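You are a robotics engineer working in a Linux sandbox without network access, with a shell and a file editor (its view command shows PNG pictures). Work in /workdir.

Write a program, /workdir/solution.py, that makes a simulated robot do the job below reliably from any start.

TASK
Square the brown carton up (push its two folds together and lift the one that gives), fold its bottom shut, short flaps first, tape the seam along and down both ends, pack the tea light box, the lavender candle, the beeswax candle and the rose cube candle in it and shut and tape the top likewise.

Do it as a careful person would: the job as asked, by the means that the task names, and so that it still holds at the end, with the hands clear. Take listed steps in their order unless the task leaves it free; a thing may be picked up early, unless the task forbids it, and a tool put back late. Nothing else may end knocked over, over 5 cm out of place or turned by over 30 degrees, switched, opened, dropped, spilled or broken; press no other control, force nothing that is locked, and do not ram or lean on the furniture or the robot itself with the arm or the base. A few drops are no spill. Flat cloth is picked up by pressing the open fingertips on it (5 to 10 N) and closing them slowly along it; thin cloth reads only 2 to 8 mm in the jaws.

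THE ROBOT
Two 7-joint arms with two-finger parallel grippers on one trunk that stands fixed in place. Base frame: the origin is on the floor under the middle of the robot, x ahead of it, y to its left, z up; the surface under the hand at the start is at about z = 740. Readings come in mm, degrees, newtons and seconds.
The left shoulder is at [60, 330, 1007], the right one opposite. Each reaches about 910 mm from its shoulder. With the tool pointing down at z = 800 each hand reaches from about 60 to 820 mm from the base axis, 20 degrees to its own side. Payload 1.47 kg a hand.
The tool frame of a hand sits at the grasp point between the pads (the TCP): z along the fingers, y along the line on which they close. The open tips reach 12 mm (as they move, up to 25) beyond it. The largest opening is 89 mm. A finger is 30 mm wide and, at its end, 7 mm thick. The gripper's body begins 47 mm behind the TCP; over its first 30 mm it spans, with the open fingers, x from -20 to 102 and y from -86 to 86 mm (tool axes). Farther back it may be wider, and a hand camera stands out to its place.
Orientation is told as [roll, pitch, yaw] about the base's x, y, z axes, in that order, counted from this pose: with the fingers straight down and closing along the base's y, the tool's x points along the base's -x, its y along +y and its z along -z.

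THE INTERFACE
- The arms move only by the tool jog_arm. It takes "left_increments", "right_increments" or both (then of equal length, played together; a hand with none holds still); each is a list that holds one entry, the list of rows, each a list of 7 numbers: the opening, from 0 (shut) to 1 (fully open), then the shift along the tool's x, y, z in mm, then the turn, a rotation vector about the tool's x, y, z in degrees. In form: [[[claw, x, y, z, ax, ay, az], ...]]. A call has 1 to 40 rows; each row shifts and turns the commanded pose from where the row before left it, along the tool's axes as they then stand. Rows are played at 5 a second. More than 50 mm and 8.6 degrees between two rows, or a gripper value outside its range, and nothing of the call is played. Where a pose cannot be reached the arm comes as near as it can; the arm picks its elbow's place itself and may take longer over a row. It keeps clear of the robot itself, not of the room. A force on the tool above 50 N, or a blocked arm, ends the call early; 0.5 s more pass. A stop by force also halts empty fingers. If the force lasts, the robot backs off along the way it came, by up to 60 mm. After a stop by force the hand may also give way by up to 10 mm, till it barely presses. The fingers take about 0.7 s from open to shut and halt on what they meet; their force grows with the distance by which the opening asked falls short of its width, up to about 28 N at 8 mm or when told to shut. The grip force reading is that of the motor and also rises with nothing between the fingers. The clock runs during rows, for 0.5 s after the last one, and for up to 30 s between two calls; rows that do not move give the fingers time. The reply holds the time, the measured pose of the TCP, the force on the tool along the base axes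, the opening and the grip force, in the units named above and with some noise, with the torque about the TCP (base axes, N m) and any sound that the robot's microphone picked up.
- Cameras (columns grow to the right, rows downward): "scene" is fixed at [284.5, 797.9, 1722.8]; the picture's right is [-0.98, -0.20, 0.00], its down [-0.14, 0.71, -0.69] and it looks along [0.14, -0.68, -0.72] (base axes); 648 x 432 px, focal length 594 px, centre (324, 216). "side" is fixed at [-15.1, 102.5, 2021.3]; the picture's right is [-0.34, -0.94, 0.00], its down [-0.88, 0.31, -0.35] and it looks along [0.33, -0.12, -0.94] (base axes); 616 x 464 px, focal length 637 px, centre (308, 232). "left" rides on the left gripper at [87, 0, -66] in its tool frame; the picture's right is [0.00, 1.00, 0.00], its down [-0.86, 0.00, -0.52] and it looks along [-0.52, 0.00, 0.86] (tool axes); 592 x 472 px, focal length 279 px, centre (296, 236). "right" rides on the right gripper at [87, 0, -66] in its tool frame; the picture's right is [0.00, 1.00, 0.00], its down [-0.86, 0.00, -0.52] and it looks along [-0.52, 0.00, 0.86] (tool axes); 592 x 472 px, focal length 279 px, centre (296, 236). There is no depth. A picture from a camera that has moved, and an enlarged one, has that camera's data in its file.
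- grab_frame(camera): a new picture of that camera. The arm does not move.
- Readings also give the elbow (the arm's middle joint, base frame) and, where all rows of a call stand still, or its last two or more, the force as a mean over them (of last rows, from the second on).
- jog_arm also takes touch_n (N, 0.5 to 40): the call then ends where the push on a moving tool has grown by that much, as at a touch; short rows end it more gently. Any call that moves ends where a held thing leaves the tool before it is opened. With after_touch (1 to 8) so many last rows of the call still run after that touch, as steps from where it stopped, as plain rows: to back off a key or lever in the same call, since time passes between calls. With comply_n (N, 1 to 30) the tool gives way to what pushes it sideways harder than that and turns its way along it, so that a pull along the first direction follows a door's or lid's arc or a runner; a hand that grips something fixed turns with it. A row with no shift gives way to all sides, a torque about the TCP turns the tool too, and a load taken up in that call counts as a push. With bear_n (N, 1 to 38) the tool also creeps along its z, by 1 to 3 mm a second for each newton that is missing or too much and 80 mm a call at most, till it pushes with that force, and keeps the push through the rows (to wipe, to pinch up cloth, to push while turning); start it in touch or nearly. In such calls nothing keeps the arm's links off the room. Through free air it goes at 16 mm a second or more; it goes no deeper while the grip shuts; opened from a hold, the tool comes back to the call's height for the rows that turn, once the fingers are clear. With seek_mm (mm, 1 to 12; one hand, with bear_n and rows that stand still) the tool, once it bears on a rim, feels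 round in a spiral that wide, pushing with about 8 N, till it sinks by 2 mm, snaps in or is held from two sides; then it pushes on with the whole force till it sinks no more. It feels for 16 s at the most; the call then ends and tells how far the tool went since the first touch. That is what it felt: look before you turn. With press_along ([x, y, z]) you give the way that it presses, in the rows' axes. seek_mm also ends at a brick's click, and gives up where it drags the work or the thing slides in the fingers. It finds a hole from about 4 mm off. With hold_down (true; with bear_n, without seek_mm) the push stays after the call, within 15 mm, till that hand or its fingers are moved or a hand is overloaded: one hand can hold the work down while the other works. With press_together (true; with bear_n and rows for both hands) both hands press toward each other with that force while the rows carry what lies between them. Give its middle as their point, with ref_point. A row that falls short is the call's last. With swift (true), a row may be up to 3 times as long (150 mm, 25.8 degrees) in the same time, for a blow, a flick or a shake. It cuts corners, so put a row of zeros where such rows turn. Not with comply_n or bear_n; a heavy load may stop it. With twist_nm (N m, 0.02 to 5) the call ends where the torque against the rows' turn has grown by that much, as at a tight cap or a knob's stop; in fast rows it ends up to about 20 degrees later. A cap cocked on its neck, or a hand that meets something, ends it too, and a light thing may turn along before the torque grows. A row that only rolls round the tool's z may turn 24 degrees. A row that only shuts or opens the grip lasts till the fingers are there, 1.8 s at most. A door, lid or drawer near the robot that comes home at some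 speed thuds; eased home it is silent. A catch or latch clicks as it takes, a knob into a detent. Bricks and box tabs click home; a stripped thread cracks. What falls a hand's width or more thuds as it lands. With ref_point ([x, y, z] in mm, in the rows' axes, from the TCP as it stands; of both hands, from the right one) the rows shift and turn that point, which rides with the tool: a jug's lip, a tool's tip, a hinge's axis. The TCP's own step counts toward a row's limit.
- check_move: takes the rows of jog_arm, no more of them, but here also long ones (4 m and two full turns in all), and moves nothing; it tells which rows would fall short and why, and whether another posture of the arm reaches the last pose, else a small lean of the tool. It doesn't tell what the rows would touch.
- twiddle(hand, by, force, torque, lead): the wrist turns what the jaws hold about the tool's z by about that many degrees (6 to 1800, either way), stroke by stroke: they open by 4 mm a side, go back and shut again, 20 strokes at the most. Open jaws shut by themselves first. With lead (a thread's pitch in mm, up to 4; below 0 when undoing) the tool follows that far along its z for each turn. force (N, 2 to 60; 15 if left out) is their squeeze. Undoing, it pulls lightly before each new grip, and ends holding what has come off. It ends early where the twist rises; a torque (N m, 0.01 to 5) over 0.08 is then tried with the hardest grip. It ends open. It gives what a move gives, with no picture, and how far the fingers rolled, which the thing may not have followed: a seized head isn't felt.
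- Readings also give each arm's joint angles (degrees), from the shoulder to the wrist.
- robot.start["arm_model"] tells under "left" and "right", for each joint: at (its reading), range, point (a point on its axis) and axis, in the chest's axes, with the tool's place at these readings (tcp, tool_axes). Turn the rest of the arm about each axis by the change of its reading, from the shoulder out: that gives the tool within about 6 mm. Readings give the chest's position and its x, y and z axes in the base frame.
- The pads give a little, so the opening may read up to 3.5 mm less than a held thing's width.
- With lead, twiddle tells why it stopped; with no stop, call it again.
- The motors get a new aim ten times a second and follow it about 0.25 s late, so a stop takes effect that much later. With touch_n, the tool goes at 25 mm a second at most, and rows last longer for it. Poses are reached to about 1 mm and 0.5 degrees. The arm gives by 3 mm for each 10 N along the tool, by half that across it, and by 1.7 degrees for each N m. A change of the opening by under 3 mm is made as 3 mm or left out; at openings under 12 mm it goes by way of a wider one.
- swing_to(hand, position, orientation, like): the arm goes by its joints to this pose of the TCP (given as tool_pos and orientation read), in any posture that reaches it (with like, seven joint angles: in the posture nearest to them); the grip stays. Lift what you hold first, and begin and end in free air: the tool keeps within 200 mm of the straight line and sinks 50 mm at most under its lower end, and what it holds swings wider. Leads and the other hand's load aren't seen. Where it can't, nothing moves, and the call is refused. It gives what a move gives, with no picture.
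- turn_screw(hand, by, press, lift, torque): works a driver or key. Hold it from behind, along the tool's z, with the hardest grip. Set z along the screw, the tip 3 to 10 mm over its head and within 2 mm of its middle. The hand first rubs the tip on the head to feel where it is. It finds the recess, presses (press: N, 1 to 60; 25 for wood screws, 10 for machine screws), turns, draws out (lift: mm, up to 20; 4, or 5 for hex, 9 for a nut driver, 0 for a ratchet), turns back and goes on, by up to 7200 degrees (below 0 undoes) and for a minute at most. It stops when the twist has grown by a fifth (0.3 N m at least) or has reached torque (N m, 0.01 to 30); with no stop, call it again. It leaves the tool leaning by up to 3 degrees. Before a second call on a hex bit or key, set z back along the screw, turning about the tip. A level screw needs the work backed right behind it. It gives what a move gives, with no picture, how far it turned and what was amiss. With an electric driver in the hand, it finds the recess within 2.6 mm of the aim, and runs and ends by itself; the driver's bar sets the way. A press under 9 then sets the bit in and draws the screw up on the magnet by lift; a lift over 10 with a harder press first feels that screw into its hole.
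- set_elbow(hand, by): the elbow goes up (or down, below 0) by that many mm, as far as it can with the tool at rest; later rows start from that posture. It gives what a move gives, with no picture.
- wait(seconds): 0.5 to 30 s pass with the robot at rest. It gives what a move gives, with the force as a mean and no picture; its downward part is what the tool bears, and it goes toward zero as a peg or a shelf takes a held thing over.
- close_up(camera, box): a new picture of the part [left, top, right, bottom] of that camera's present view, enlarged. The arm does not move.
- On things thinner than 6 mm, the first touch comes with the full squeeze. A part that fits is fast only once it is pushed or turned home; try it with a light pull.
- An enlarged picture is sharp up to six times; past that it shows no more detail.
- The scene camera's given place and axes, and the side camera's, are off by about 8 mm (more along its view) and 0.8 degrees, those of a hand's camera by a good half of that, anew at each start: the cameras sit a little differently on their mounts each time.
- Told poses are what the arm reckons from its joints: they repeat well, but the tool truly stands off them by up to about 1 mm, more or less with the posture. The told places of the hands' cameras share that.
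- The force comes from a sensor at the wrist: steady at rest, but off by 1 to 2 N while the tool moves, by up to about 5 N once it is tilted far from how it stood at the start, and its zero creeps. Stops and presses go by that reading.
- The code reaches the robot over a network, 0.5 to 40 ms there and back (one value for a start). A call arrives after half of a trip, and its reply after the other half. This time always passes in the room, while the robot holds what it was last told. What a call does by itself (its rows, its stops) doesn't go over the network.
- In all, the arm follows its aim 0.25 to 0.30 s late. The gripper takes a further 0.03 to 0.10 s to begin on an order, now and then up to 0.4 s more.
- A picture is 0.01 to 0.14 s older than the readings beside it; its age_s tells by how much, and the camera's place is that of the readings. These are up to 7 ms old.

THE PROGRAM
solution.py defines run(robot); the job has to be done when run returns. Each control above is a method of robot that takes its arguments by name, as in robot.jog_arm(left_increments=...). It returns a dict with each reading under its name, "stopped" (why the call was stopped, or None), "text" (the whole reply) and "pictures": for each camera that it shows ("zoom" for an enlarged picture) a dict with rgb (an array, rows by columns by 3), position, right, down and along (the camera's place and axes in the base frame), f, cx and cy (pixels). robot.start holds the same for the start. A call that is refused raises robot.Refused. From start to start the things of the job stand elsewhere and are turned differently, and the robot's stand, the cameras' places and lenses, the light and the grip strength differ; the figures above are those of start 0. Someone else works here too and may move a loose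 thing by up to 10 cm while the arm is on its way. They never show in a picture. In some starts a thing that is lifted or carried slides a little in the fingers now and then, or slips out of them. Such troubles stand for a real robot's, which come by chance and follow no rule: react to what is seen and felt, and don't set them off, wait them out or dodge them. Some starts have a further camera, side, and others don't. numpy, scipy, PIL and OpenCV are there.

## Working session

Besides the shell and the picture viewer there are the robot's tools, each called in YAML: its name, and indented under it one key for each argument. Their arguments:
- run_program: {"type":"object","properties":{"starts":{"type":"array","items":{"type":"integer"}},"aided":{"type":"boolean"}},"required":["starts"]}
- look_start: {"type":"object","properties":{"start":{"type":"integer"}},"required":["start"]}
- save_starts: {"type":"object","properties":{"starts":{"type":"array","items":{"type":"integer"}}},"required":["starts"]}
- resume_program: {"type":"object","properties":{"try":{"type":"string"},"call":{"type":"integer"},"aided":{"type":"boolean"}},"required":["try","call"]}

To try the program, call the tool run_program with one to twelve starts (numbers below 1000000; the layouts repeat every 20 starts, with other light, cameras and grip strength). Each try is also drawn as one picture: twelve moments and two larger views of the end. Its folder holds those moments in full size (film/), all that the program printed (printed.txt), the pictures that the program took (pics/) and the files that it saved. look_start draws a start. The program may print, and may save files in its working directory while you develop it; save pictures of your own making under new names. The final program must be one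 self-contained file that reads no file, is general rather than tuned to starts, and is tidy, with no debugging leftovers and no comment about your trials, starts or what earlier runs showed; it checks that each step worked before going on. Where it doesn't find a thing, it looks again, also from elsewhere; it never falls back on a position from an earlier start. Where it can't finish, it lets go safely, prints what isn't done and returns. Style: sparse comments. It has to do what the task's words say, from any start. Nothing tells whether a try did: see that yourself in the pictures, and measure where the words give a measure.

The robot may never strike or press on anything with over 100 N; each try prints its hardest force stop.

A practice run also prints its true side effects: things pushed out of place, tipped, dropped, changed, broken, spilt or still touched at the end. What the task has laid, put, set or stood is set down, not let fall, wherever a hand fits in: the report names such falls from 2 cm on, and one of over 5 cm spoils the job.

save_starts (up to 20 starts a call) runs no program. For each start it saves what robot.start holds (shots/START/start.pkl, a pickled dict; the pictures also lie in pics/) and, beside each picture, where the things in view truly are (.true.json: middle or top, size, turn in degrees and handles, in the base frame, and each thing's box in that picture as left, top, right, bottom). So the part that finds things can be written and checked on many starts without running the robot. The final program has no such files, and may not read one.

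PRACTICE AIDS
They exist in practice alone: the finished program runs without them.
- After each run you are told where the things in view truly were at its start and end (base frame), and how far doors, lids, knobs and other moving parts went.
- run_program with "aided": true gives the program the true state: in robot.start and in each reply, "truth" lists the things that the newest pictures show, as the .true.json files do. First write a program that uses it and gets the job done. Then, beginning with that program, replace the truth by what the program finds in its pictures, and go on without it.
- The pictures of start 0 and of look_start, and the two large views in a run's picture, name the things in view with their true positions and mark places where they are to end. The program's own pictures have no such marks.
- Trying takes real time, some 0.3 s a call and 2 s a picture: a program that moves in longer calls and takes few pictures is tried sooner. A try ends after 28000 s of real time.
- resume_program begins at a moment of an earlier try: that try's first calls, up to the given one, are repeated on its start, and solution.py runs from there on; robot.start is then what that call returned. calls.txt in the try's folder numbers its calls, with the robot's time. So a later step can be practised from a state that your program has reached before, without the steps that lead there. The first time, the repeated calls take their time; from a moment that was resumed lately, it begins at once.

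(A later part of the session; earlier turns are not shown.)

```bash
cd /workdir; python3 -m pip list 2>/dev/null; python3 -c "
import json,glob,pickle
for s in range(20):
    th={}
    for f in glob.glob(f'shots/{s}/pics/*.true.json'):
        for t in json.load(open(f))['things']: th[t['name']]=t
    d=pickle.load(open(f'shots/{s}/start.pkl','rb'))
    print('==',s,list(d['pictures']),d['chest position'],d['chest axes'][0],d['left_tool_pos'],d['right_tool_pos'])
    for n,t in th.items():
        if 'flap' in n: continue
        print('   ',n,{k:v for k,v in t.items() if k not in('name','box','moves','shut_open','tilt')})
"
```

```text
== 0 ['scene', 'right', 'left', 'side'] [0.1, -0.2, 1006.9] [1.0, 0.0004, 0.0] [422.9, 187.8, 1081.4] [429.6, -170.4, 1003.5]
    brown carton {'centre': [312.0, -43.0, 742.0], 'size': [190.0, 101.0, 4.0], 'yaw': -71.0, 'foot_top_z': [740.0, 743.0]}
    tea light box {'centre': [384.0, 156.0, 758.0], 'size': [82.0, 42.0, 36.0], 'yaw': 3.0, 'foot_top_z': [740.0, 776.0]}
    brown carton inside {'top': [270.0, -57.0, 808.0], 'size': [178.0, 118.0], 'yaw': -71.0}
    lavender candle {'centre': [266.0, 120.0, 760.0], 'size': [58.0, 58.0, 40.0], 'yaw': -69.0, 'foot_top_z': [740.0, 780.0]}
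    beeswax candle {'centre': [494.0, 144.0, 757.0], 'size': [50.0, 50.0, 35.0], 'yaw': -33.0, 'foot_top_z': [740.0, 775.0]}
    rose cube candle {'centre': [551.0, 45.0, 758.0], 'size': [44.0, 44.0, 36.0], 'yaw': -173.0, 'foot_top_z': [740.0, 776.0]}
    brown carton back wall {'centre': [355.0, -165.0, 750.0], 'axis': [-0.94, -0.33, 0.0], 'pivot': [387.0, -255.0, 748.0], 'now': 178.0}
    red tape gun {'centre': [429.0, -337.0, 769.0], 'size': [307.0, 125.0, 58.0], 'yaw': 9.0, 'foot_top_z': [740.0, 798.0], 'handles': [[339.0, -369.0, 769.0]]}
    brown carton left wall {'centre': [302.0, -14.0, 748.0], 'axis': [-0.94, -0.33, 0.0], 'pivot': [324.0, -76.0, 748.0], 'now': 2.0}
    carton leaflet {'centre': [772.0, -50.0, 873.0], 'size': [420.0, 193.0, 265.0], 'yaw': -90.0, 'foot_top_z': [740.0, 1005.0]}
== 1 ['scene', 'right', 'left', 'side'] [-0.1, 0.1, 1006.8] [1.0, 0.0, 0.0] [451.4, 102.3, 1054.8] [400.2, -287.9, 1055.5]
    brown carton {'centre': [350.0, -181.0, 742.0], 'size': [190.0, 101.0, 4.0], 'yaw': -72.0, 'foot_top_z': [740.0, 743.0]}
    tea light box {'centre': [424.0, 60.0, 758.0], 'size': [82.0, 42.0, 36.0], 'yaw': 86.0, 'foot_top_z': [740.0, 776.0]}
    brown carton inside {'top': [308.0, -195.0, 808.0], 'size': [178.0, 118.0], 'yaw': -72.0}
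    lavender candle {'centre': [321.0, 57.0, 760.0], 'size': [58.0, 58.0, 40.0], 'yaw': 32.0, 'foot_top_z': [740.0, 780.0]}
    beeswax candle {'centre': [540.0, 35.0, 757.0], 'size': [50.0, 50.0, 35.0], 'yaw': -78.0, 'foot_top_z': [740.0, 775.0]}
    rose cube candle {'centre': [517.0, -103.0, 758.0], 'size': [44.0, 44.0, 36.0], 'yaw': -168.0, 'foot_top_z': [740.0, 776.0]}
    brown carton back wall {'centre': [391.0, -304.0, 750.0], 'axis': [-0.95, -0.32, 0.0], 'pivot': [421.0, -394.0, 748.0], 'now': 178.0}
    brown carton right wall {'centre': [401.0, -333.0, 744.0], 'axis': [-0.95, -0.32, 0.0], 'pivot': [380.0, -271.0, 743.0], 'now': 2.0}
    red tape gun {'centre': [425.0, -461.0, 769.0], 'size': [307.0, 125.0, 58.0], 'yaw': 2.0, 'foot_top_z': [740.0, 798.0], 'handles': [[333.0, -483.0, 769.0]]}
    brown carton left wall {'centre': [341.0, -152.0, 748.0], 'axis': [-0.95, -0.32, 0.0], 'pivot': [361.0, -214.0, 748.0], 'now': 2.0}
== 2 ['scene', 'right', 'left', 'side'] [-0.1, 0.2, 1007.0] [1.0, 0.0004, 0.0] [431.2, 168.5, 1071.1] [406.9, -220.9, 1042.2]
    brown carton {'centre': [465.0, -122.0, 742.0], 'size': [190.0, 101.0, 4.0], 'yaw': -75.0, 'foot_top_z': [740.0, 743.0]}
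    tea light box {'centre': [551.0, 100.0, 758.0], 'size': [82.0, 42.0, 36.0], 'yaw': 15.0, 'foot_top_z': [740.0, 776.0]}
    brown carton inside {'top': [422.0, -134.0, 808.0], 'size': [178.0, 118.0], 'yaw': -75.0}
    lavender candle {'centre': [387.0, 97.0, 760.0], 'size': [58.0, 58.0, 40.0], 'yaw': -112.0, 'foot_top_z': [740.0, 780.0]}
    beeswax candle {'centre': [655.0, -40.0, 757.0], 'size': [50.0, 50.0, 35.0], 'yaw': 179.0, 'foot_top_z': [740.0, 775.0]}
    rose cube candle {'centre': [705.0, 53.0, 758.0], 'size': [44.0, 44.0, 36.0], 'yaw': -119.0, 'foot_top_z': [740.0, 776.0]}
    brown carton back wall {'centre': [499.0, -248.0, 750.0], 'axis': [-0.97, -0.26, 0.0], 'pivot': [524.0, -339.0, 748.0], 'now': 178.0}
    brown carton left wall {'centre': [458.0, -93.0, 748.0], 'axis': [-0.97, -0.26, 0.0], 'pivot': [474.0, -156.0, 748.0], 'now': 2.0}
    red tape gun {'centre': [532.0, -406.0, 769.0], 'size': [307.0, 125.0, 58.0], 'yaw': 0.0, 'foot_top_z': [740.0, 798.0], 'handles': [[438.0, -423.0, 769.0]]}
== 3 ['scene', 'right', 'left', 'side'] [0.0, -0.0, 1006.9] [1.0, 0.0004, 0.0] [445.0, 127.0, 1059.7] [432.3, -164.9, 1005.5]
    brown carton {'centre': [444.0, -131.0, 742.0], 'size': [190.0, 101.0, 4.0], 'yaw': -125.0, 'foot_top_z': [740.0, 743.0]}
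    tea light box {'centre': [454.0, 71.0, 758.0], 'size': [82.0, 42.0, 36.0], 'yaw': -90.0, 'foot_top_z': [740.0, 776.0]}
    brown carton inside {'top': [408.0, -105.0, 808.0], 'size': [178.0, 118.0], 'yaw': -125.0}
    lavender candle {'centre': [244.0, 84.0, 760.0], 'size': [58.0, 58.0, 40.0], 'yaw': -95.0, 'foot_top_z': [740.0, 780.0]}
    beeswax candle {'centre': [578.0, 112.0, 757.0], 'size': [50.0, 50.0, 35.0], 'yaw': 141.0, 'foot_top_z': [740.0, 775.0]}
    rose cube candle {'centre': [561.0, 22.0, 758.0], 'size': [44.0, 44.0, 36.0], 'yaw': 129.0, 'foot_top_z': [740.0, 776.0]}
    brown carton left wall {'centre': [461.0, -107.0, 748.0], 'axis': [-0.81, 0.58, 0.0], 'pivot': [424.0, -160.0, 748.0], 'now': 2.0}
    brown carton back wall {'centre': [368.0, -237.0, 750.0], 'axis': [-0.81, 0.58, 0.0], 'pivot': [313.0, -314.0, 748.0], 'now': 178.0}
    brown carton right wall {'centre': [351.0, -262.0, 744.0], 'axis': [-0.81, 0.58, 0.0], 'pivot': [389.0, -209.0, 743.0], 'now': 2.0}
== 4 ['scene', 'right', 'left', 'side'] [0.0, -0.0, 1007.0] [1.0, 0.0, 0.0] [565.1, 344.5, 1018.0] [445.7, -126.0, 987.4]
    brown carton {'centre': [482.0, -59.0, 742.0], 'size': [190.0, 101.0, 4.0], 'yaw': -95.0, 'foot_top_z': [740.0, 743.0]}
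    tea light box {'centre': [532.0, 170.0, 758.0], 'size': [82.0, 42.0, 36.0], 'yaw': 4.0, 'foot_top_z': [740.0, 776.0]}
    brown carton inside {'top': [437.0, -55.0, 808.0], 'size': [178.0, 118.0], 'yaw': -95.0}
    lavender candle {'centre': [429.0, 107.0, 760.0], 'size': [58.0, 58.0, 40.0], 'yaw': -58.0, 'foot_top_z': [740.0, 780.0]}
    beeswax candle {'centre': [690.0, 51.0, 757.0], 'size': [50.0, 50.0, 35.0], 'yaw': 45.0, 'foot_top_z': [740.0, 775.0]}
    rose cube candle {'centre': [627.0, 178.0, 758.0], 'size': [44.0, 44.0, 36.0], 'yaw': -107.0, 'foot_top_z': [740.0, 776.0]}
    brown carton back wall {'centre': [471.0, -188.0, 750.0], 'axis': [-1.0, 0.08, 0.0], 'pivot': [463.0, -283.0, 748.0], 'now': 178.0}
    brown carton left wall {'centre': [484.0, -29.0, 748.0], 'axis': [-1.0, 0.08, 0.0], 'pivot': [479.0, -94.0, 748.0], 'now': 2.0}
    red tape gun {'centre': [557.0, -381.0, 769.0], 'size': [307.0, 125.0, 58.0], 'yaw': -5.0, 'foot_top_z': [740.0, 798.0], 'handles': [[463.0, -390.0, 769.0]]}
== 5 ['scene', 'right', 'left', 'side'] [0.2, 0.0, 1006.9] [1.0, 0.0004, 0.0] [451.0, 105.3, 1051.6] [385.2, -256.9, 1056.0]
    brown carton {'centre': [517.0, -190.0, 742.0], 'size': [190.0, 101.0, 4.0], 'yaw': -94.0, 'foot_top_z': [740.0, 743.0]}
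    tea light box {'centre': [487.0, -12.0, 758.0], 'size': [82.0, 42.0, 36.0], 'yaw': -153.0, 'foot_top_z': [740.0, 776.0]}
    brown carton inside {'top': [472.0, -187.0, 808.0], 'size': [178.0, 118.0], 'yaw': -94.0}
    lavender candle {'centre': [374.0, 1.0, 760.0], 'size': [58.0, 58.0, 40.0], 'yaw': 62.0, 'foot_top_z': [740.0, 780.0]}
    beeswax candle {'centre': [594.0, -8.0, 757.0], 'size': [50.0, 50.0, 35.0], 'yaw': -69.0, 'foot_top_z': [740.0, 775.0]}
    rose cube candle {'centre': [702.0, -23.0, 758.0], 'size': [44.0, 44.0, 36.0], 'yaw': 12.0, 'foot_top_z': [740.0, 776.0]}
    brown carton back wall {'centre': [508.0, -319.0, 750.0], 'axis': [-1.0, 0.07, 0.0], 'pivot': [501.0, -414.0, 748.0], 'now': 178.0}
    brown carton right wall {'centre': [506.0, -349.0, 744.0], 'axis': [-1.0, 0.07, 0.0], 'pivot': [510.0, -284.0, 743.0], 'now': 2.0}
    brown carton left wall {'centre': [519.0, -160.0, 748.0], 'axis': [-1.0, 0.07, 0.0], 'pivot': [514.0, -224.0, 748.0], 'now': 2.0}
== 6 ['scene', 'right', 'left', 'side'] [0.1, 0.2, 1006.9] [1.0, 0.0004, 0.0] [495.2, 80.6, 1002.6] [406.7, -221.2, 1068.9]
    brown carton {'centre': [330.0, -114.0, 742.0], 'size': [190.0, 101.0, 4.0], 'yaw': -85.0, 'foot_top_z': [740.0, 743.0]}
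    tea light box {'centre': [443.0, 47.0, 758.0], 'size': [82.0, 42.0, 36.0], 'yaw': -167.0, 'foot_top_z': [740.0, 776.0]}
    brown carton inside {'top': [285.0, -118.0, 808.0], 'size': [178.0, 118.0], 'yaw': -85.0}
    lavender candle {'centre': [270.0, 39.0, 760.0], 'size': [58.0, 58.0, 40.0], 'yaw': 175.0, 'foot_top_z': [740.0, 780.0]}
    beeswax candle {'centre': [555.0, 98.0, 757.0], 'size': [50.0, 50.0, 35.0], 'yaw': 172.0, 'foot_top_z': [740.0, 775.0]}
    rose cube candle {'centre': [506.0, -78.0, 758.0], 'size': [44.0, 44.0, 36.0], 'yaw': 165.0, 'foot_top_z': [740.0, 776.0]}
    brown carton back wall {'centre': [340.0, -243.0, 750.0], 'axis': [-1.0, -0.08, 0.0], 'pivot': [348.0, -338.0, 748.0], 'now': 178.0}
    brown carton right wall {'centre': [342.0, -274.0, 744.0], 'axis': [-1.0, -0.08, 0.0], 'pivot': [337.0, -209.0, 743.0], 'now': 2.0}
    brown carton left wall {'centre': [327.0, -84.0, 748.0], 'axis': [-1.0, -0.08, 0.0], 'pivot': [332.0, -149.0, 748.0], 'now': 2.0}
== 7 ['scene', 'right', 'left', 'side'] [0.1, 0.2, 1007.0] [1.0, 0.0004, 0.0] [419.2, 196.2, 1065.5] [418.8, -197.9, 1037.4]
    brown carton {'centre': [519.0, -118.0, 742.0], 'size': [190.0, 101.0, 4.0], 'yaw': -94.0, 'foot_top_z': [740.0, 743.0]}
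    tea light box {'centre': [626.0, 74.0, 758.0], 'size': [82.0, 42.0, 36.0], 'yaw': 121.0, 'foot_top_z': [740.0, 776.0]}
    brown carton inside {'top': [475.0, -115.0, 808.0], 'size': [178.0, 118.0], 'yaw': -94.0}
    lavender candle {'centre': [454.0, 106.0, 760.0], 'size': [58.0, 58.0, 40.0], 'yaw': -95.0, 'foot_top_z': [740.0, 780.0]}
    beeswax candle {'centre': [763.0, 72.0, 757.0], 'size': [50.0, 50.0, 35.0], 'yaw': -5.0, 'foot_top_z': [740.0, 775.0]}
    rose cube candle {'centre': [744.0, -42.0, 758.0], 'size': [44.0, 44.0, 36.0], 'yaw': -69.0, 'foot_top_z': [740.0, 776.0]}
    brown carton back wall {'centre': [509.0, -248.0, 750.0], 'axis': [-1.0, 0.08, 0.0], 'pivot': [502.0, -342.0, 748.0], 'now': 178.0}
    brown carton right wall {'centre': [507.0, -278.0, 744.0], 'axis': [-1.0, 0.08, 0.0], 'pivot': [512.0, -213.0, 743.0], 'now': 2.0}
    brown carton left wall {'centre': [522.0, -88.0, 748.0], 'axis': [-1.0, 0.08, 0.0], 'pivot': [517.0, -153.0, 748.0], 'now': 2.0}
== 8 ['scene', 'right', 'left', 'side'] [0.0, -0.2, 1007.0] [1.0, 0.0004, 0.0] [384.8, 74.0, 1080.2] [529.0, -299.8, 1008.7]
    brown carton {'centre': [420.0, -135.0, 742.0], 'size': [190.0, 101.0, 4.0], 'yaw': -90.0, 'foot_top_z': [740.0, 743.0]}
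    tea light box {'centre': [599.0, -99.0, 758.0], 'size': [82.0, 42.0, 36.0], 'yaw': 16.0, 'foot_top_z': [740.0, 776.0]}
    brown carton inside {'top': [375.0, -135.0, 808.0], 'size': [178.0, 118.0], 'yaw': -90.0}
    lavender candle {'centre': [303.0, 41.0, 760.0], 'size': [58.0, 58.0, 40.0], 'yaw': 29.0, 'foot_top_z': [740.0, 780.0]}
    beeswax candle {'centre': [561.0, 98.0, 757.0], 'size': [50.0, 50.0, 35.0], 'yaw': 33.0, 'foot_top_z': [740.0, 775.0]}
    rose cube candle {'centre': [458.0, 12.0, 758.0], 'size': [44.0, 44.0, 36.0], 'yaw': 17.0, 'foot_top_z': [740.0, 776.0]}
    brown carton back wall {'centre': [420.0, -265.0, 750.0], 'axis': [-1.0, 0.0, 0.0], 'pivot': [420.0, -360.0, 748.0], 'now': 178.0}
    red tape gun {'centre': [454.0, -474.0, 769.0], 'size': [307.0, 125.0, 58.0], 'yaw': 0.0, 'foot_top_z': [740.0, 798.0], 'handles': [[360.0, -492.0, 769.0]]}
    carton leaflet {'centre': [789.0, -225.0, 873.0], 'size': [420.0, 193.0, 265.0], 'yaw': -90.0, 'foot_top_z': [740.0, 1005.0]}
    brown carton left wall {'centre': [420.0, -105.0, 748.0], 'axis': [-1.0, 0.0, 0.0], 'pivot': [420.0, -170.0, 748.0], 'now': 2.0}
== 9 ['scene', 'right', 'left', 'side'] [0.0, -0.0, 1007.0] [1.0, 0.0004, 0.0] [439.7, 143.6, 1013.4] [585.5, -289.8, 981.2]
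    brown carton {'centre': [490.0, -67.0, 742.0], 'size': [190.0, 101.0, 4.0], 'yaw': -82.0, 'foot_top_z': [740.0, 743.0]}
    tea light box {'centre': [446.0, 109.0, 758.0], 'size': [82.0, 42.0, 36.0], 'yaw': -87.0, 'foot_top_z': [740.0, 776.0]}
    brown carton inside {'top': [446.0, -73.0, 808.0], 'size': [178.0, 118.0], 'yaw': -82.0}
    lavender candle {'centre': [632.0, -34.0, 760.0], 'size': [58.0, 58.0, 40.0], 'yaw': -123.0, 'foot_top_z': [740.0, 780.0]}
    beeswax candle {'centre': [361.0, 113.0, 757.0], 'size': [50.0, 50.0, 35.0], 'yaw': -91.0, 'foot_top_z': [740.0, 775.0]}
    rose cube candle {'centre': [675.0, 54.0, 758.0], 'size': [44.0, 44.0, 36.0], 'yaw': -171.0, 'foot_top_z': [740.0, 776.0]}
    brown carton back wall {'centre': [509.0, -196.0, 750.0], 'axis': [-0.99, -0.14, 0.0], 'pivot': [522.0, -290.0, 748.0], 'now': 178.0}
    red tape gun {'centre': [479.0, -436.0, 769.0], 'size': [307.0, 125.0, 58.0], 'yaw': -6.0, 'foot_top_z': [740.0, 798.0], 'handles': [[384.0, -444.0, 769.0]]}
    brown carton left wall {'centre': [486.0, -37.0, 748.0], 'axis': [-0.99, -0.14, 0.0], 'pivot': [495.0, -101.0, 748.0], 'now': 2.0}
    carton leaflet {'centre': [867.0, -196.0, 873.0], 'size': [420.0, 193.0, 265.0], 'yaw': -87.0, 'foot_top_z': [740.0, 1005.0]}
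== 10 ['scene', 'right', 'left', 'side'] [-0.0, 0.0, 1007.2] [1.0, 0.0004, 0.0] [575.9, 261.1, 1003.4] [427.7, -176.8, 1030.6]
    brown carton {'centre': [540.0, -111.0, 742.0], 'size': [190.0, 101.0, 4.0], 'yaw': -95.0, 'foot_top_z': [740.0, 743.0]}
    tea light box {'centre': [368.0, 90.0, 758.0], 'size': [82.0, 42.0, 36.0], 'yaw': -88.0, 'foot_top_z': [740.0, 776.0]}
    brown carton inside {'top': [496.0, -107.0, 808.0], 'size': [178.0, 118.0], 'yaw': -95.0}
    lavender candle {'centre': [272.0, 102.0, 760.0], 'size': [58.0, 58.0, 40.0], 'yaw': -145.0, 'foot_top_z': [740.0, 780.0]}
    beeswax candle {'centre': [553.0, 54.0, 757.0], 'size': [50.0, 50.0, 35.0], 'yaw': -166.0, 'foot_top_z': [740.0, 775.0]}
    rose cube candle {'centre': [663.0, 43.0, 758.0], 'size': [44.0, 44.0, 36.0], 'yaw': -107.0, 'foot_top_z': [740.0, 776.0]}
    brown carton back wall {'centre': [529.0, -240.0, 750.0], 'axis': [-1.0, 0.08, 0.0], 'pivot': [522.0, -335.0, 748.0], 'now': 178.0}
    brown carton left wall {'centre': [543.0, -81.0, 748.0], 'axis': [-1.0, 0.08, 0.0], 'pivot': [537.0, -146.0, 748.0], 'now': 2.0}
    red tape gun {'centre': [480.0, -438.0, 769.0], 'size': [307.0, 125.0, 58.0], 'yaw': 0.0, 'foot_top_z': [740.0, 798.0], 'handles': [[387.0, -455.0, 769.0]]}
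    carton leaflet {'centre': [787.0, -235.0, 873.0], 'size': [420.0, 193.0, 265.0], 'yaw': -86.0, 'foot_top_z': [740.0, 1005.0]}
== 11 ['scene', 'right', 'left', 'side'] [0.2, -0.2, 1007.0] [1.0, 0.0004, 0.0] [439.7, 144.6, 1025.2] [407.3, -219.9, 1071.0]
    brown carton {'centre': [498.0, -168.0, 742.0], 'size': [190.0, 101.0, 4.0], 'yaw': -88.0, 'foot_top_z': [740.0, 743.0]}
    tea light box {'centre': [550.0, 0.0, 758.0], 'size': [82.0, 42.0, 36.0], 'yaw': 176.0, 'foot_top_z': [740.0, 776.0]}
    brown carton inside {'top': [454.0, -169.0, 808.0], 'size': [178.0, 118.0], 'yaw': -88.0}
    lavender candle {'centre': [381.0, 56.0, 760.0], 'size': [58.0, 58.0, 40.0], 'yaw': 5.0, 'foot_top_z': [740.0, 780.0]}
    beeswax candle {'centre': [626.0, 99.0, 757.0], 'size': [50.0, 50.0, 35.0], 'yaw': 131.0, 'foot_top_z': [740.0, 775.0]}
    rose cube candle {'centre': [492.0, 81.0, 758.0], 'size': [44.0, 44.0, 36.0], 'yaw': -103.0, 'foot_top_z': [740.0, 776.0]}
    brown carton back wall {'centre': [502.0, -298.0, 750.0], 'axis': [-1.0, -0.03, 0.0], 'pivot': [504.0, -392.0, 748.0], 'now': 178.0}
    brown carton left wall {'centre': [498.0, -138.0, 748.0], 'axis': [-1.0, -0.03, 0.0], 'pivot': [499.0, -203.0, 748.0], 'now': 2.0}
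    brown carton right wall {'centre': [503.0, -328.0, 744.0], 'axis': [-1.0, -0.03, 0.0], 'pivot': [501.0, -263.0, 743.0], 'now': 2.0}
== 12 ['scene', 'right', 'left', 'side'] [-0.0, 0.1, 1006.9] [1.0, 0.0004, 0.0] [426.8, 179.0, 1056.6] [439.3, -145.4, 1041.2]
    brown carton {'centre': [423.0, -54.0, 742.0], 'size': [190.0, 101.0, 4.0], 'yaw': -72.0, 'foot_top_z': [740.0, 743.0]}
    tea light box {'centre': [394.0, 127.0, 758.0], 'size': [82.0, 42.0, 36.0], 'yaw': -94.0, 'foot_top_z': [740.0, 776.0]}
    brown carton inside {'top': [380.0, -68.0, 808.0], 'size': [178.0, 118.0], 'yaw': -72.0}
    lavender candle {'centre': [264.0, 124.0, 760.0], 'size': [58.0, 58.0, 40.0], 'yaw': -158.0, 'foot_top_z': [740.0, 780.0]}
    beeswax candle {'centre': [597.0, 126.0, 757.0], 'size': [50.0, 50.0, 35.0], 'yaw': -44.0, 'foot_top_z': [740.0, 775.0]}
    rose cube candle {'centre': [610.0, -4.0, 758.0], 'size': [44.0, 44.0, 36.0], 'yaw': 154.0, 'foot_top_z': [740.0, 776.0]}
    brown carton back wall {'centre': [463.0, -177.0, 750.0], 'axis': [-0.95, -0.31, 0.0], 'pivot': [493.0, -268.0, 748.0], 'now': 178.0}
    brown carton right wall {'centre': [473.0, -206.0, 744.0], 'axis': [-0.95, -0.31, 0.0], 'pivot': [452.0, -144.0, 743.0], 'now': 2.0}
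    brown carton left wall {'centre': [413.0, -25.0, 748.0], 'axis': [-0.95, -0.31, 0.0], 'pivot': [434.0, -87.0, 748.0], 'now': 2.0}
== 13 ['scene', 'right', 'left', 'side'] [-0.1, 0.3, 1007.0] [1.0, 0.0, 0.0] [456.5, 351.4, 1069.5] [461.3, -36.7, 988.0]
    brown carton {'centre': [383.0, 10.0, 742.0], 'size': [190.0, 101.0, 4.0], 'yaw': -74.0, 'foot_top_z': [740.0, 743.0]}
    tea light box {'centre': [468.0, 184.0, 758.0], 'size': [82.0, 42.0, 36.0], 'yaw': -130.0, 'foot_top_z': [740.0, 776.0]}
    brown carton inside {'top': [340.0, -3.0, 808.0], 'size': [178.0, 118.0], 'yaw': -74.0}
    lavender candle {'centre': [334.0, 212.0, 760.0], 'size': [58.0, 58.0, 40.0], 'yaw': 129.0, 'foot_top_z': [740.0, 780.0]}
    beeswax candle {'centre': [642.0, 255.0, 757.0], 'size': [50.0, 50.0, 35.0], 'yaw': -75.0, 'foot_top_z': [740.0, 775.0]}
    rose cube candle {'centre': [586.0, 145.0, 758.0], 'size': [44.0, 44.0, 36.0], 'yaw': 69.0, 'foot_top_z': [740.0, 776.0]}
    brown carton back wall {'centre': [418.0, -116.0, 750.0], 'axis': [-0.96, -0.27, 0.0], 'pivot': [443.0, -207.0, 748.0], 'now': 178.0}
    brown carton left wall {'centre': [375.0, 39.0, 748.0], 'axis': [-0.96, -0.27, 0.0], 'pivot': [392.0, -24.0, 748.0], 'now': 2.0}
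    brown carton right wall {'centre': [426.0, -145.0, 744.0], 'axis': [-0.96, -0.27, 0.0], 'pivot': [408.0, -82.0, 743.0], 'now': 2.0}
== 14 ['scene', 'right', 'left', 'side'] [-0.1, 0.1, 1006.9] [1.0, 0.0004, 0.0] [445.0, 126.5, 1054.3] [401.4, -230.4, 1032.4]
    brown carton {'centre': [373.0, -116.0, 742.0], 'size': [190.0, 101.0, 4.0], 'yaw': -88.0, 'foot_top_z': [740.0, 743.0]}
    tea light box {'centre': [550.0, -125.0, 758.0], 'size': [82.0, 42.0, 36.0], 'yaw': 152.0, 'foot_top_z': [740.0, 776.0]}
    brown carton inside {'top': [328.0, -117.0, 808.0], 'size': [178.0, 118.0], 'yaw': -88.0}
    lavender candle {'centre': [325.0, 79.0, 760.0], 'size': [58.0, 58.0, 40.0], 'yaw': 134.0, 'foot_top_z': [740.0, 780.0]}
    beeswax candle {'centre': [483.0, 58.0, 757.0], 'size': [50.0, 50.0, 35.0], 'yaw': -147.0, 'foot_top_z': [740.0, 775.0]}
    rose cube candle {'centre': [550.0, -20.0, 758.0], 'size': [44.0, 44.0, 36.0], 'yaw': 177.0, 'foot_top_z': [740.0, 776.0]}
    brown carton back wall {'centre': [378.0, -245.0, 750.0], 'axis': [-1.0, -0.04, 0.0], 'pivot': [382.0, -340.0, 748.0], 'now': 178.0}
    brown carton right wall {'centre': [379.0, -276.0, 744.0], 'axis': [-1.0, -0.04, 0.0], 'pivot': [377.0, -211.0, 743.0], 'now': 2.0}
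    brown carton left wall {'centre': [371.0, -86.0, 748.0], 'axis': [-1.0, -0.04, 0.0], 'pivot': [374.0, -150.0, 748.0], 'now': 2.0}
== 15 ['scene', 'right', 'left', 'side'] [-0.1, -0.1, 1007.1] [1.0, 0.0004, 0.0] [377.7, 102.2, 1069.3] [363.6, -286.7, 1079.3]
    brown carton {'centre': [433.0, -178.0, 742.0], 'size': [190.0, 101.0, 4.0], 'yaw': -85.0, 'foot_top_z': [740.0, 743.0]}
    tea light box {'centre': [425.0, 33.0, 758.0], 'size': [82.0, 42.0, 36.0], 'yaw': 12.0, 'foot_top_z': [740.0, 776.0]}
    brown carton inside {'top': [388.0, -182.0, 808.0], 'size': [178.0, 118.0], 'yaw': -85.0}
    lavender candle {'centre': [314.0, 24.0, 760.0], 'size': [58.0, 58.0, 40.0], 'yaw': 158.0, 'foot_top_z': [740.0, 780.0]}
    beeswax candle {'centre': [532.0, 42.0, 757.0], 'size': [50.0, 50.0, 35.0], 'yaw': -71.0, 'foot_top_z': [740.0, 775.0]}
    rose cube candle {'centre': [598.0, -143.0, 758.0], 'size': [44.0, 44.0, 36.0], 'yaw': -50.0, 'foot_top_z': [740.0, 776.0]}
    brown carton back wall {'centre': [444.0, -307.0, 750.0], 'axis': [-1.0, -0.09, 0.0], 'pivot': [452.0, -402.0, 748.0], 'now': 178.0}
    brown carton left wall {'centre': [430.0, -148.0, 748.0], 'axis': [-1.0, -0.09, 0.0], 'pivot': [436.0, -213.0, 748.0], 'now': 2.0}
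    red tape gun {'centre': [430.0, -480.0, 769.0], 'size': [307.0, 125.0, 58.0], 'yaw': 6.0, 'foot_top_z': [740.0, 798.0], 'handles': [[338.0, -507.0, 769.0]]}
== 16 ['scene', 'right', 'left', 'side'] [-0.2, 0.0, 1007.0] [1.0, 0.0, 0.0] [432.3, 167.0, 1036.2] [425.2, -183.0, 1003.3]
    brown carton {'centre': [592.0, -140.0, 742.0], 'size': [190.0, 101.0, 4.0], 'yaw': -52.0, 'foot_top_z': [740.0, 743.0]}
    tea light box {'centre': [499.0, 59.0, 758.0], 'size': [82.0, 42.0, 36.0], 'yaw': 40.0, 'foot_top_z': [740.0, 776.0]}
    brown carton inside {'top': [556.0, -167.0, 808.0], 'size': [178.0, 118.0], 'yaw': -52.0}
    lavender candle {'centre': [340.0, 12.0, 760.0], 'size': [58.0, 58.0, 40.0], 'yaw': 0.0, 'foot_top_z': [740.0, 780.0]}
    beeswax candle {'centre': [715.0, -6.0, 757.0], 'size': [50.0, 50.0, 35.0], 'yaw': -37.0, 'foot_top_z': [740.0, 775.0]}
    rose cube candle {'centre': [669.0, 80.0, 758.0], 'size': [44.0, 44.0, 36.0], 'yaw': 126.0, 'foot_top_z': [740.0, 776.0]}
    brown carton left wall {'centre': [573.0, -116.0, 748.0], 'axis': [-0.79, -0.61, 0.0], 'pivot': [613.0, -168.0, 748.0], 'now': 2.0}
    brown carton back wall {'centre': [671.0, -243.0, 750.0], 'axis': [-0.79, -0.61, 0.0], 'pivot': [729.0, -318.0, 748.0], 'now': 178.0}
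    brown carton right wall {'centre': [689.0, -267.0, 744.0], 'axis': [-0.79, -0.61, 0.0], 'pivot': [650.0, -215.0, 743.0], 'now': 2.0}
== 17 ['scene', 'right', 'left', 'side'] [0.1, -0.2, 1007.1] [1.0, 0.0004, 0.0] [513.5, 403.9, 1017.4] [389.1, -44.9, 1051.6]
    brown carton {'centre': [385.0, 28.0, 742.0], 'size': [190.0, 101.0, 4.0], 'yaw': -102.0, 'foot_top_z': [740.0, 743.0]}
    tea light box {'centre': [573.0, -32.0, 758.0], 'size': [82.0, 42.0, 36.0], 'yaw': 152.0, 'foot_top_z': [740.0, 776.0]}
    brown carton inside {'top': [341.0, 38.0, 808.0], 'size': [178.0, 118.0], 'yaw': -102.0}
    lavender candle {'centre': [260.0, 151.0, 760.0], 'size': [58.0, 58.0, 40.0], 'yaw': 150.0, 'foot_top_z': [740.0, 780.0]}
    beeswax candle {'centre': [258.0, 250.0, 757.0], 'size': [50.0, 50.0, 35.0], 'yaw': -64.0, 'foot_top_z': [740.0, 775.0]}
    rose cube candle {'centre': [572.0, 156.0, 758.0], 'size': [44.0, 44.0, 36.0], 'yaw': -141.0, 'foot_top_z': [740.0, 776.0]}
    brown carton back wall {'centre': [357.0, -99.0, 750.0], 'axis': [-0.98, 0.21, 0.0], 'pivot': [337.0, -192.0, 748.0], 'now': 178.0}
    room door lever {'centre': [813.0, 512.0, 1021.0], 'handles': [[735.0, 542.0, 1022.0]], 'axis': [-1.0, 0.0, 0.0], 'pivot': [793.0, 472.0, 1020.0], 'now': -0.0}
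    brown carton left wall {'centre': [391.0, 58.0, 748.0], 'axis': [-0.98, 0.21, 0.0], 'pivot': [377.0, -6.0, 748.0], 'now': 2.0}
    brown carton right wall {'centre': [351.0, -128.0, 744.0], 'axis': [-0.98, 0.21, 0.0], 'pivot': [365.0, -65.0, 743.0], 'now': 2.0}
== 18 ['scene', 'right', 'left', 'side'] [-0.0, 0.1, 1007.0] [1.0, 0.0, 0.0] [458.9, 58.8, 1004.5] [438.2, -467.0, 1066.7]
    brown carton {'centre': [313.0, -204.0, 742.0], 'size': [190.0, 101.0, 4.0], 'yaw': -75.0, 'foot_top_z': [740.0, 743.0]}
    tea light box {'centre': [323.0, -23.0, 758.0], 'size': [82.0, 42.0, 36.0], 'yaw': -77.0, 'foot_top_z': [740.0, 776.0]}
    brown carton inside {'top': [270.0, -215.0, 808.0], 'size': [178.0, 118.0], 'yaw': -75.0}
    lavender candle {'centre': [212.0, -22.0, 760.0], 'size': [58.0, 58.0, 40.0], 'yaw': -160.0, 'foot_top_z': [740.0, 780.0]}
    beeswax candle {'centre': [447.0, 11.0, 757.0], 'size': [50.0, 50.0, 35.0], 'yaw': 116.0, 'foot_top_z': [740.0, 775.0]}
    rose cube candle {'centre': [542.0, -35.0, 758.0], 'size': [44.0, 44.0, 36.0], 'yaw': 132.0, 'foot_top_z': [740.0, 776.0]}
    red tape gun {'centre': [430.0, -481.0, 769.0], 'size': [307.0, 125.0, 58.0], 'yaw': 9.0, 'foot_top_z': [740.0, 798.0], 'handles': [[340.0, -512.0, 769.0]]}
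    brown carton right wall {'centre': [354.0, -359.0, 744.0], 'axis': [-0.97, -0.26, 0.0], 'pivot': [337.0, -295.0, 743.0], 'now': 2.0}
    brown carton back wall {'centre': [346.0, -329.0, 750.0], 'axis': [-0.97, -0.26, 0.0], 'pivot': [371.0, -421.0, 748.0], 'now': 178.0}
    brown wax sponge {'centre': [468.0, -661.0, 747.0], 'size': [120.0, 50.0, 14.0], 'yaw': 0.0, 'foot_top_z': [740.0, 754.0]}
    brown carton left wall {'centre': [306.0, -175.0, 748.0], 'axis': [-0.97, -0.26, 0.0], 'pivot': [322.0, -237.0, 748.0], 'now': 2.0}
    yellow wax sponge {'centre': [310.0, -661.0, 747.0], 'size': [120.0, 50.0, 14.0], 'yaw': 0.0, 'foot_top_z': [740.0, 754.0]}
== 19 ['scene', 'right', 'left', 'side'] [0.1, 0.0, 1007.1] [1.0, 0.0004, 0.0] [476.5, 237.6, 977.7] [521.7, -236.6, 996.0]
    brown carton {'centre': [365.0, -32.0, 742.0], 'size': [190.0, 101.0, 4.0], 'yaw': -95.0, 'foot_top_z': [740.0, 743.0]}
    tea light box {'centre': [575.0, 173.0, 758.0], 'size': [82.0, 42.0, 36.0], 'yaw': -15.0, 'foot_top_z': [740.0, 776.0]}
    brown carton inside {'top': [320.0, -28.0, 808.0], 'size': [178.0, 118.0], 'yaw': -95.0}
    lavender candle {'centre': [340.0, 121.0, 760.0], 'size': [58.0, 58.0, 40.0], 'yaw': -101.0, 'foot_top_z': [740.0, 780.0]}
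    beeswax candle {'centre': [451.0, 120.0, 757.0], 'size': [50.0, 50.0, 35.0], 'yaw': 93.0, 'foot_top_z': [740.0, 775.0]}
    rose cube candle {'centre': [538.0, -102.0, 758.0], 'size': [44.0, 44.0, 36.0], 'yaw': -143.0, 'foot_top_z': [740.0, 776.0]}
    red tape gun {'centre': [444.0, -384.0, 769.0], 'size': [307.0, 125.0, 58.0], 'yaw': -4.0, 'foot_top_z': [740.0, 798.0], 'handles': [[349.0, -395.0, 769.0]]}
    brown carton back wall {'centre': [353.0, -162.0, 750.0], 'axis': [-1.0, 0.09, 0.0], 'pivot': [344.0, -256.0, 748.0], 'now': 178.0}
    carton leaflet {'centre': [790.0, -131.0, 873.0], 'size': [420.0, 193.0, 265.0], 'yaw': -93.0, 'foot_top_z': [740.0, 1005.0]}
    brown carton left wall {'centre': [367.0, -3.0, 748.0], 'axis': [-1.0, 0.09, 0.0], 'pivot': [362.0, -67.0, 748.0], 'now': 2.0}
    brown wax sponge {'centre': [518.0, -511.0, 747.0], 'size': [120.0, 50.0, 14.0], 'yaw': 0.0, 'foot_top_z': [740.0, 754.0]}
```

```bash
cd /workdir; mkdir -p v; python3 -c "
from PIL import Image, ImageDraw
for cam in ['side','scene']:
  for k in range(0,20,6):
    ims=[Image.open(f'shots/{s}/pics/000_{cam}.png') for s in range(k,min(20,k+6))]
    w,h=ims[0].size
    M=Image.new('RGB',(w*3,h*2))
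    for i,im in enumerate(ims):
        ImageDraw.Draw(im).text((5,5),str(k+i),fill=(255,0,0))
        M.paste(im,((i%3)*w,(i//3)*h))
    M.save(f'v/{cam}_{k}.png')
"; python3 -c "
import numpy,scipy,cv2,PIL;print(numpy.__version__,scipy.__version__,cv2.__version__,PIL.__version__)
import importlib
for m in ['matplotlib','mujoco','sklearn','skimage','numba']:
    try: importlib.import_module(m); print(m,'ok')
    except Exception as e: print(m,'no')
"
```

```text
2.3.5 1.16.1 4.12.0 12.3.0
matplotlib no
mujoco ok
sklearn no
skimage no
numba no
```

View /workdir/v/side_0.png

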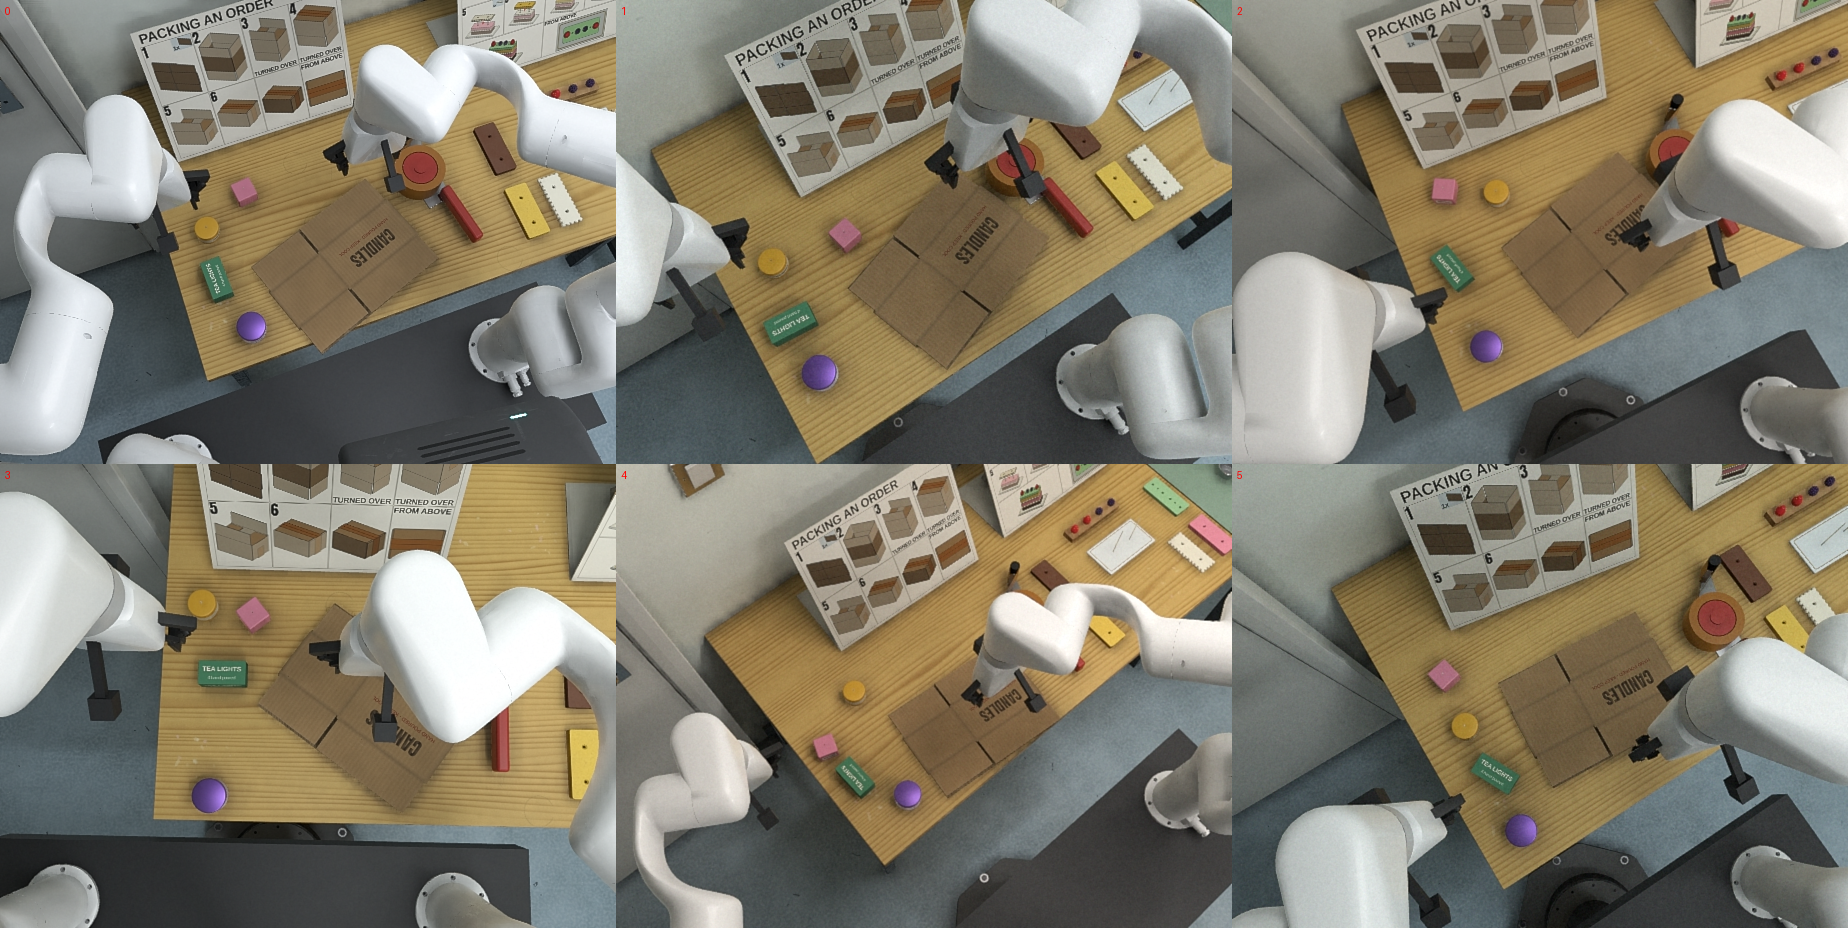

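View /workdir/v/side_12.png

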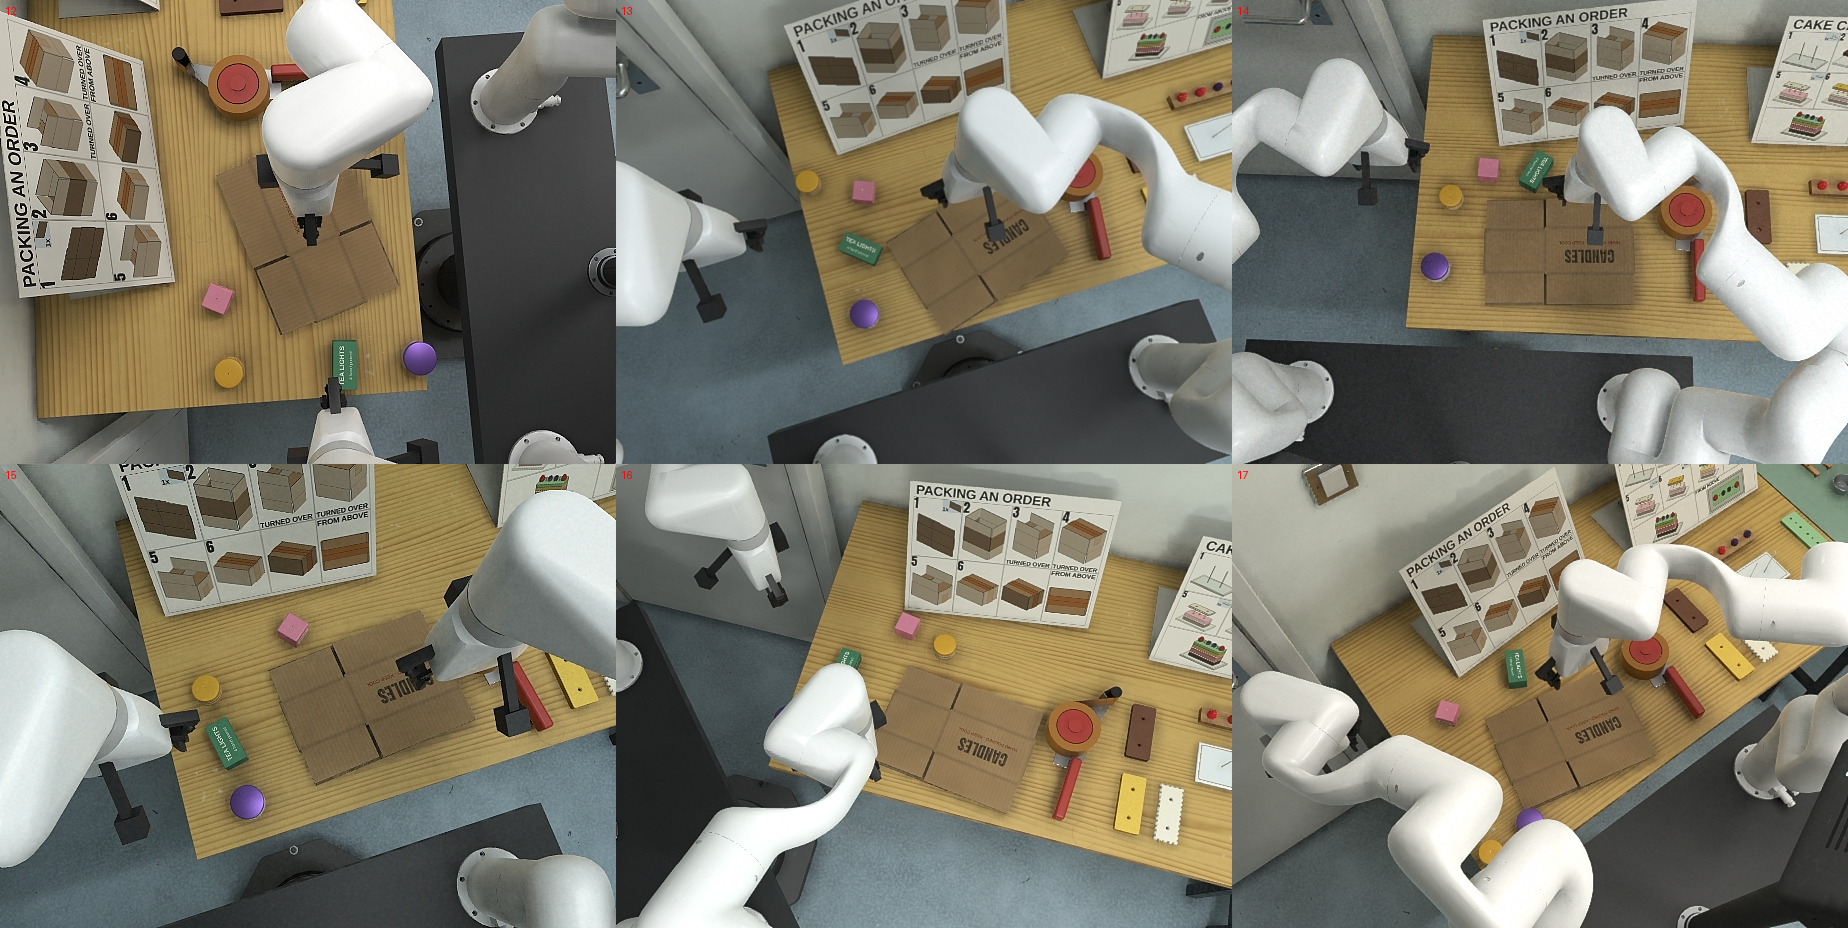

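```bash
cd /workdir; mkdir -p src; cat > src/base0.py <<'EOF'
import numpy as np, cv2, pickle, json
from scipy.spatial.transform import Rotation as Rot
from PIL import Image
np.set_printoptions(precision=1, suppress=True, linewidth=200)
R0 = np.diag([-1.0, 1.0, -1.0])
def rot_of(rpy): return Rot.from_euler('xyz', rpy, degrees=True).as_matrix() @ R0
def rpy_of(R): return Rot.from_matrix(R @ R0).as_euler('xyz', degrees=True)
def unit(v): v=np.asarray(v,float); return v/np.linalg.norm(v)
def frame(z, x):
    z=unit(z); x=np.asarray(x,float); x=unit(x-z*(x@z)); return np.column_stack([x,np.cross(z,x),z])
class B:
    def __init__(s, robot):
        s.r=robot; s.last=robot.start
    def pos(s,h): return np.array(s.last[h+'_tool_pos'])
    def rot(s,h): return rot_of(s.last[h+'_orientation'])
    def rows(s,h,p,R,g,step=40,n=None):
        p0,Ra=s.pos(h),s.rot(h); p=np.asarray(p,float)
        rv=Rot.from_matrix(Ra.T@R).as_rotvec(degrees=True)
        if n is None: n=int(max(1,np.ceil(np.linalg.norm(p-p0)/step),np.ceil(np.linalg.norm(rv)/8)))
        out=[];Rc=Ra
        for i in range(n):
            out.append([g,*(Rc.T@((p-p0)/n)),*(rv/n)]); Rc=Rc@Rot.from_rotvec(rv/n,degrees=True).as_matrix()
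        return [[float(x) for x in r] for r in out]
    def go(s,h,p,R,g=1,step=40,**k):
        s.last=s.r.jog_arm(**{h+'_increments':[s.rows(h,p,R,g,step)]},**k)
        print(h,'go',np.array(p),'->',s.pos(h),s.last[h+'_orientation'],s.last['stopped'],s.last['time'],list(s.last['pictures']))
        return s.last
def save(rep,name):
    for c,p in rep['pictures'].items():
        Image.fromarray(p['rgb']).save(f'{name}_{c}.png')
    pickle.dump(rep,open(f'{name}.pkl','wb'))
EOF
cat > src/t1.py <<'EOF'
def run(robot):
    b=B(robot)
    save(robot.close_up(camera='side',box=[130,0,360,170]),'leaf')
    r=b.go('right',[430,-337,950],R0)
    print(r['text']); print([k for k in r])
    print(r.get('truth'))
    save(robot.grab_frame(camera='right'),'gun1')
    # look straight down on the gun
    Rd=frame([-0.52,0,-0.86],[-1,0,0])
    b.go('right',[450,-337,880],Rd)
    save(robot.grab_frame(camera='right'),'gun2')
    b.go('right',[500,-337,950],R0)
    b.go('right',[470,-240,840],frame([0,-0.3,-1],[0,1,0]))
    save(robot.grab_frame(camera='right'),'gun3')
    b.go('right',[500,-337,950],R0)
    b.go('right',[470,-440,840],frame([0,0.3,-1],[0,-1,0]))
    save(robot.grab_frame(camera='right'),'gun4')
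    b.go('right',[500,-337,950],R0)
    b.go('right',[520,-50,930],frame([0.5,0,-1],[-1,0,0]))
    save(robot.grab_frame(camera='right'),'leaf2')
    save(robot.close_up(camera='right',box=[110,60,300,212]),'leaf3')
    save(robot.close_up(camera='right',box=[290,60,480,212]),'leaf4')
    save(robot.close_up(camera='right',box=[110,190,300,342]),'leaf5')
    save(robot.close_up(camera='right',box=[290,190,480,342]),'leaf6')
    b.go('right',[400,-600,1050],R0)
    save(robot.close_up(camera='side',box=[360,90,520,250]),'gun5')
    save(robot.grab_frame(camera='scene'),'sc')
EOF
cat src/base0.py src/t1.py > solution.py
```

```text
(no output)
```

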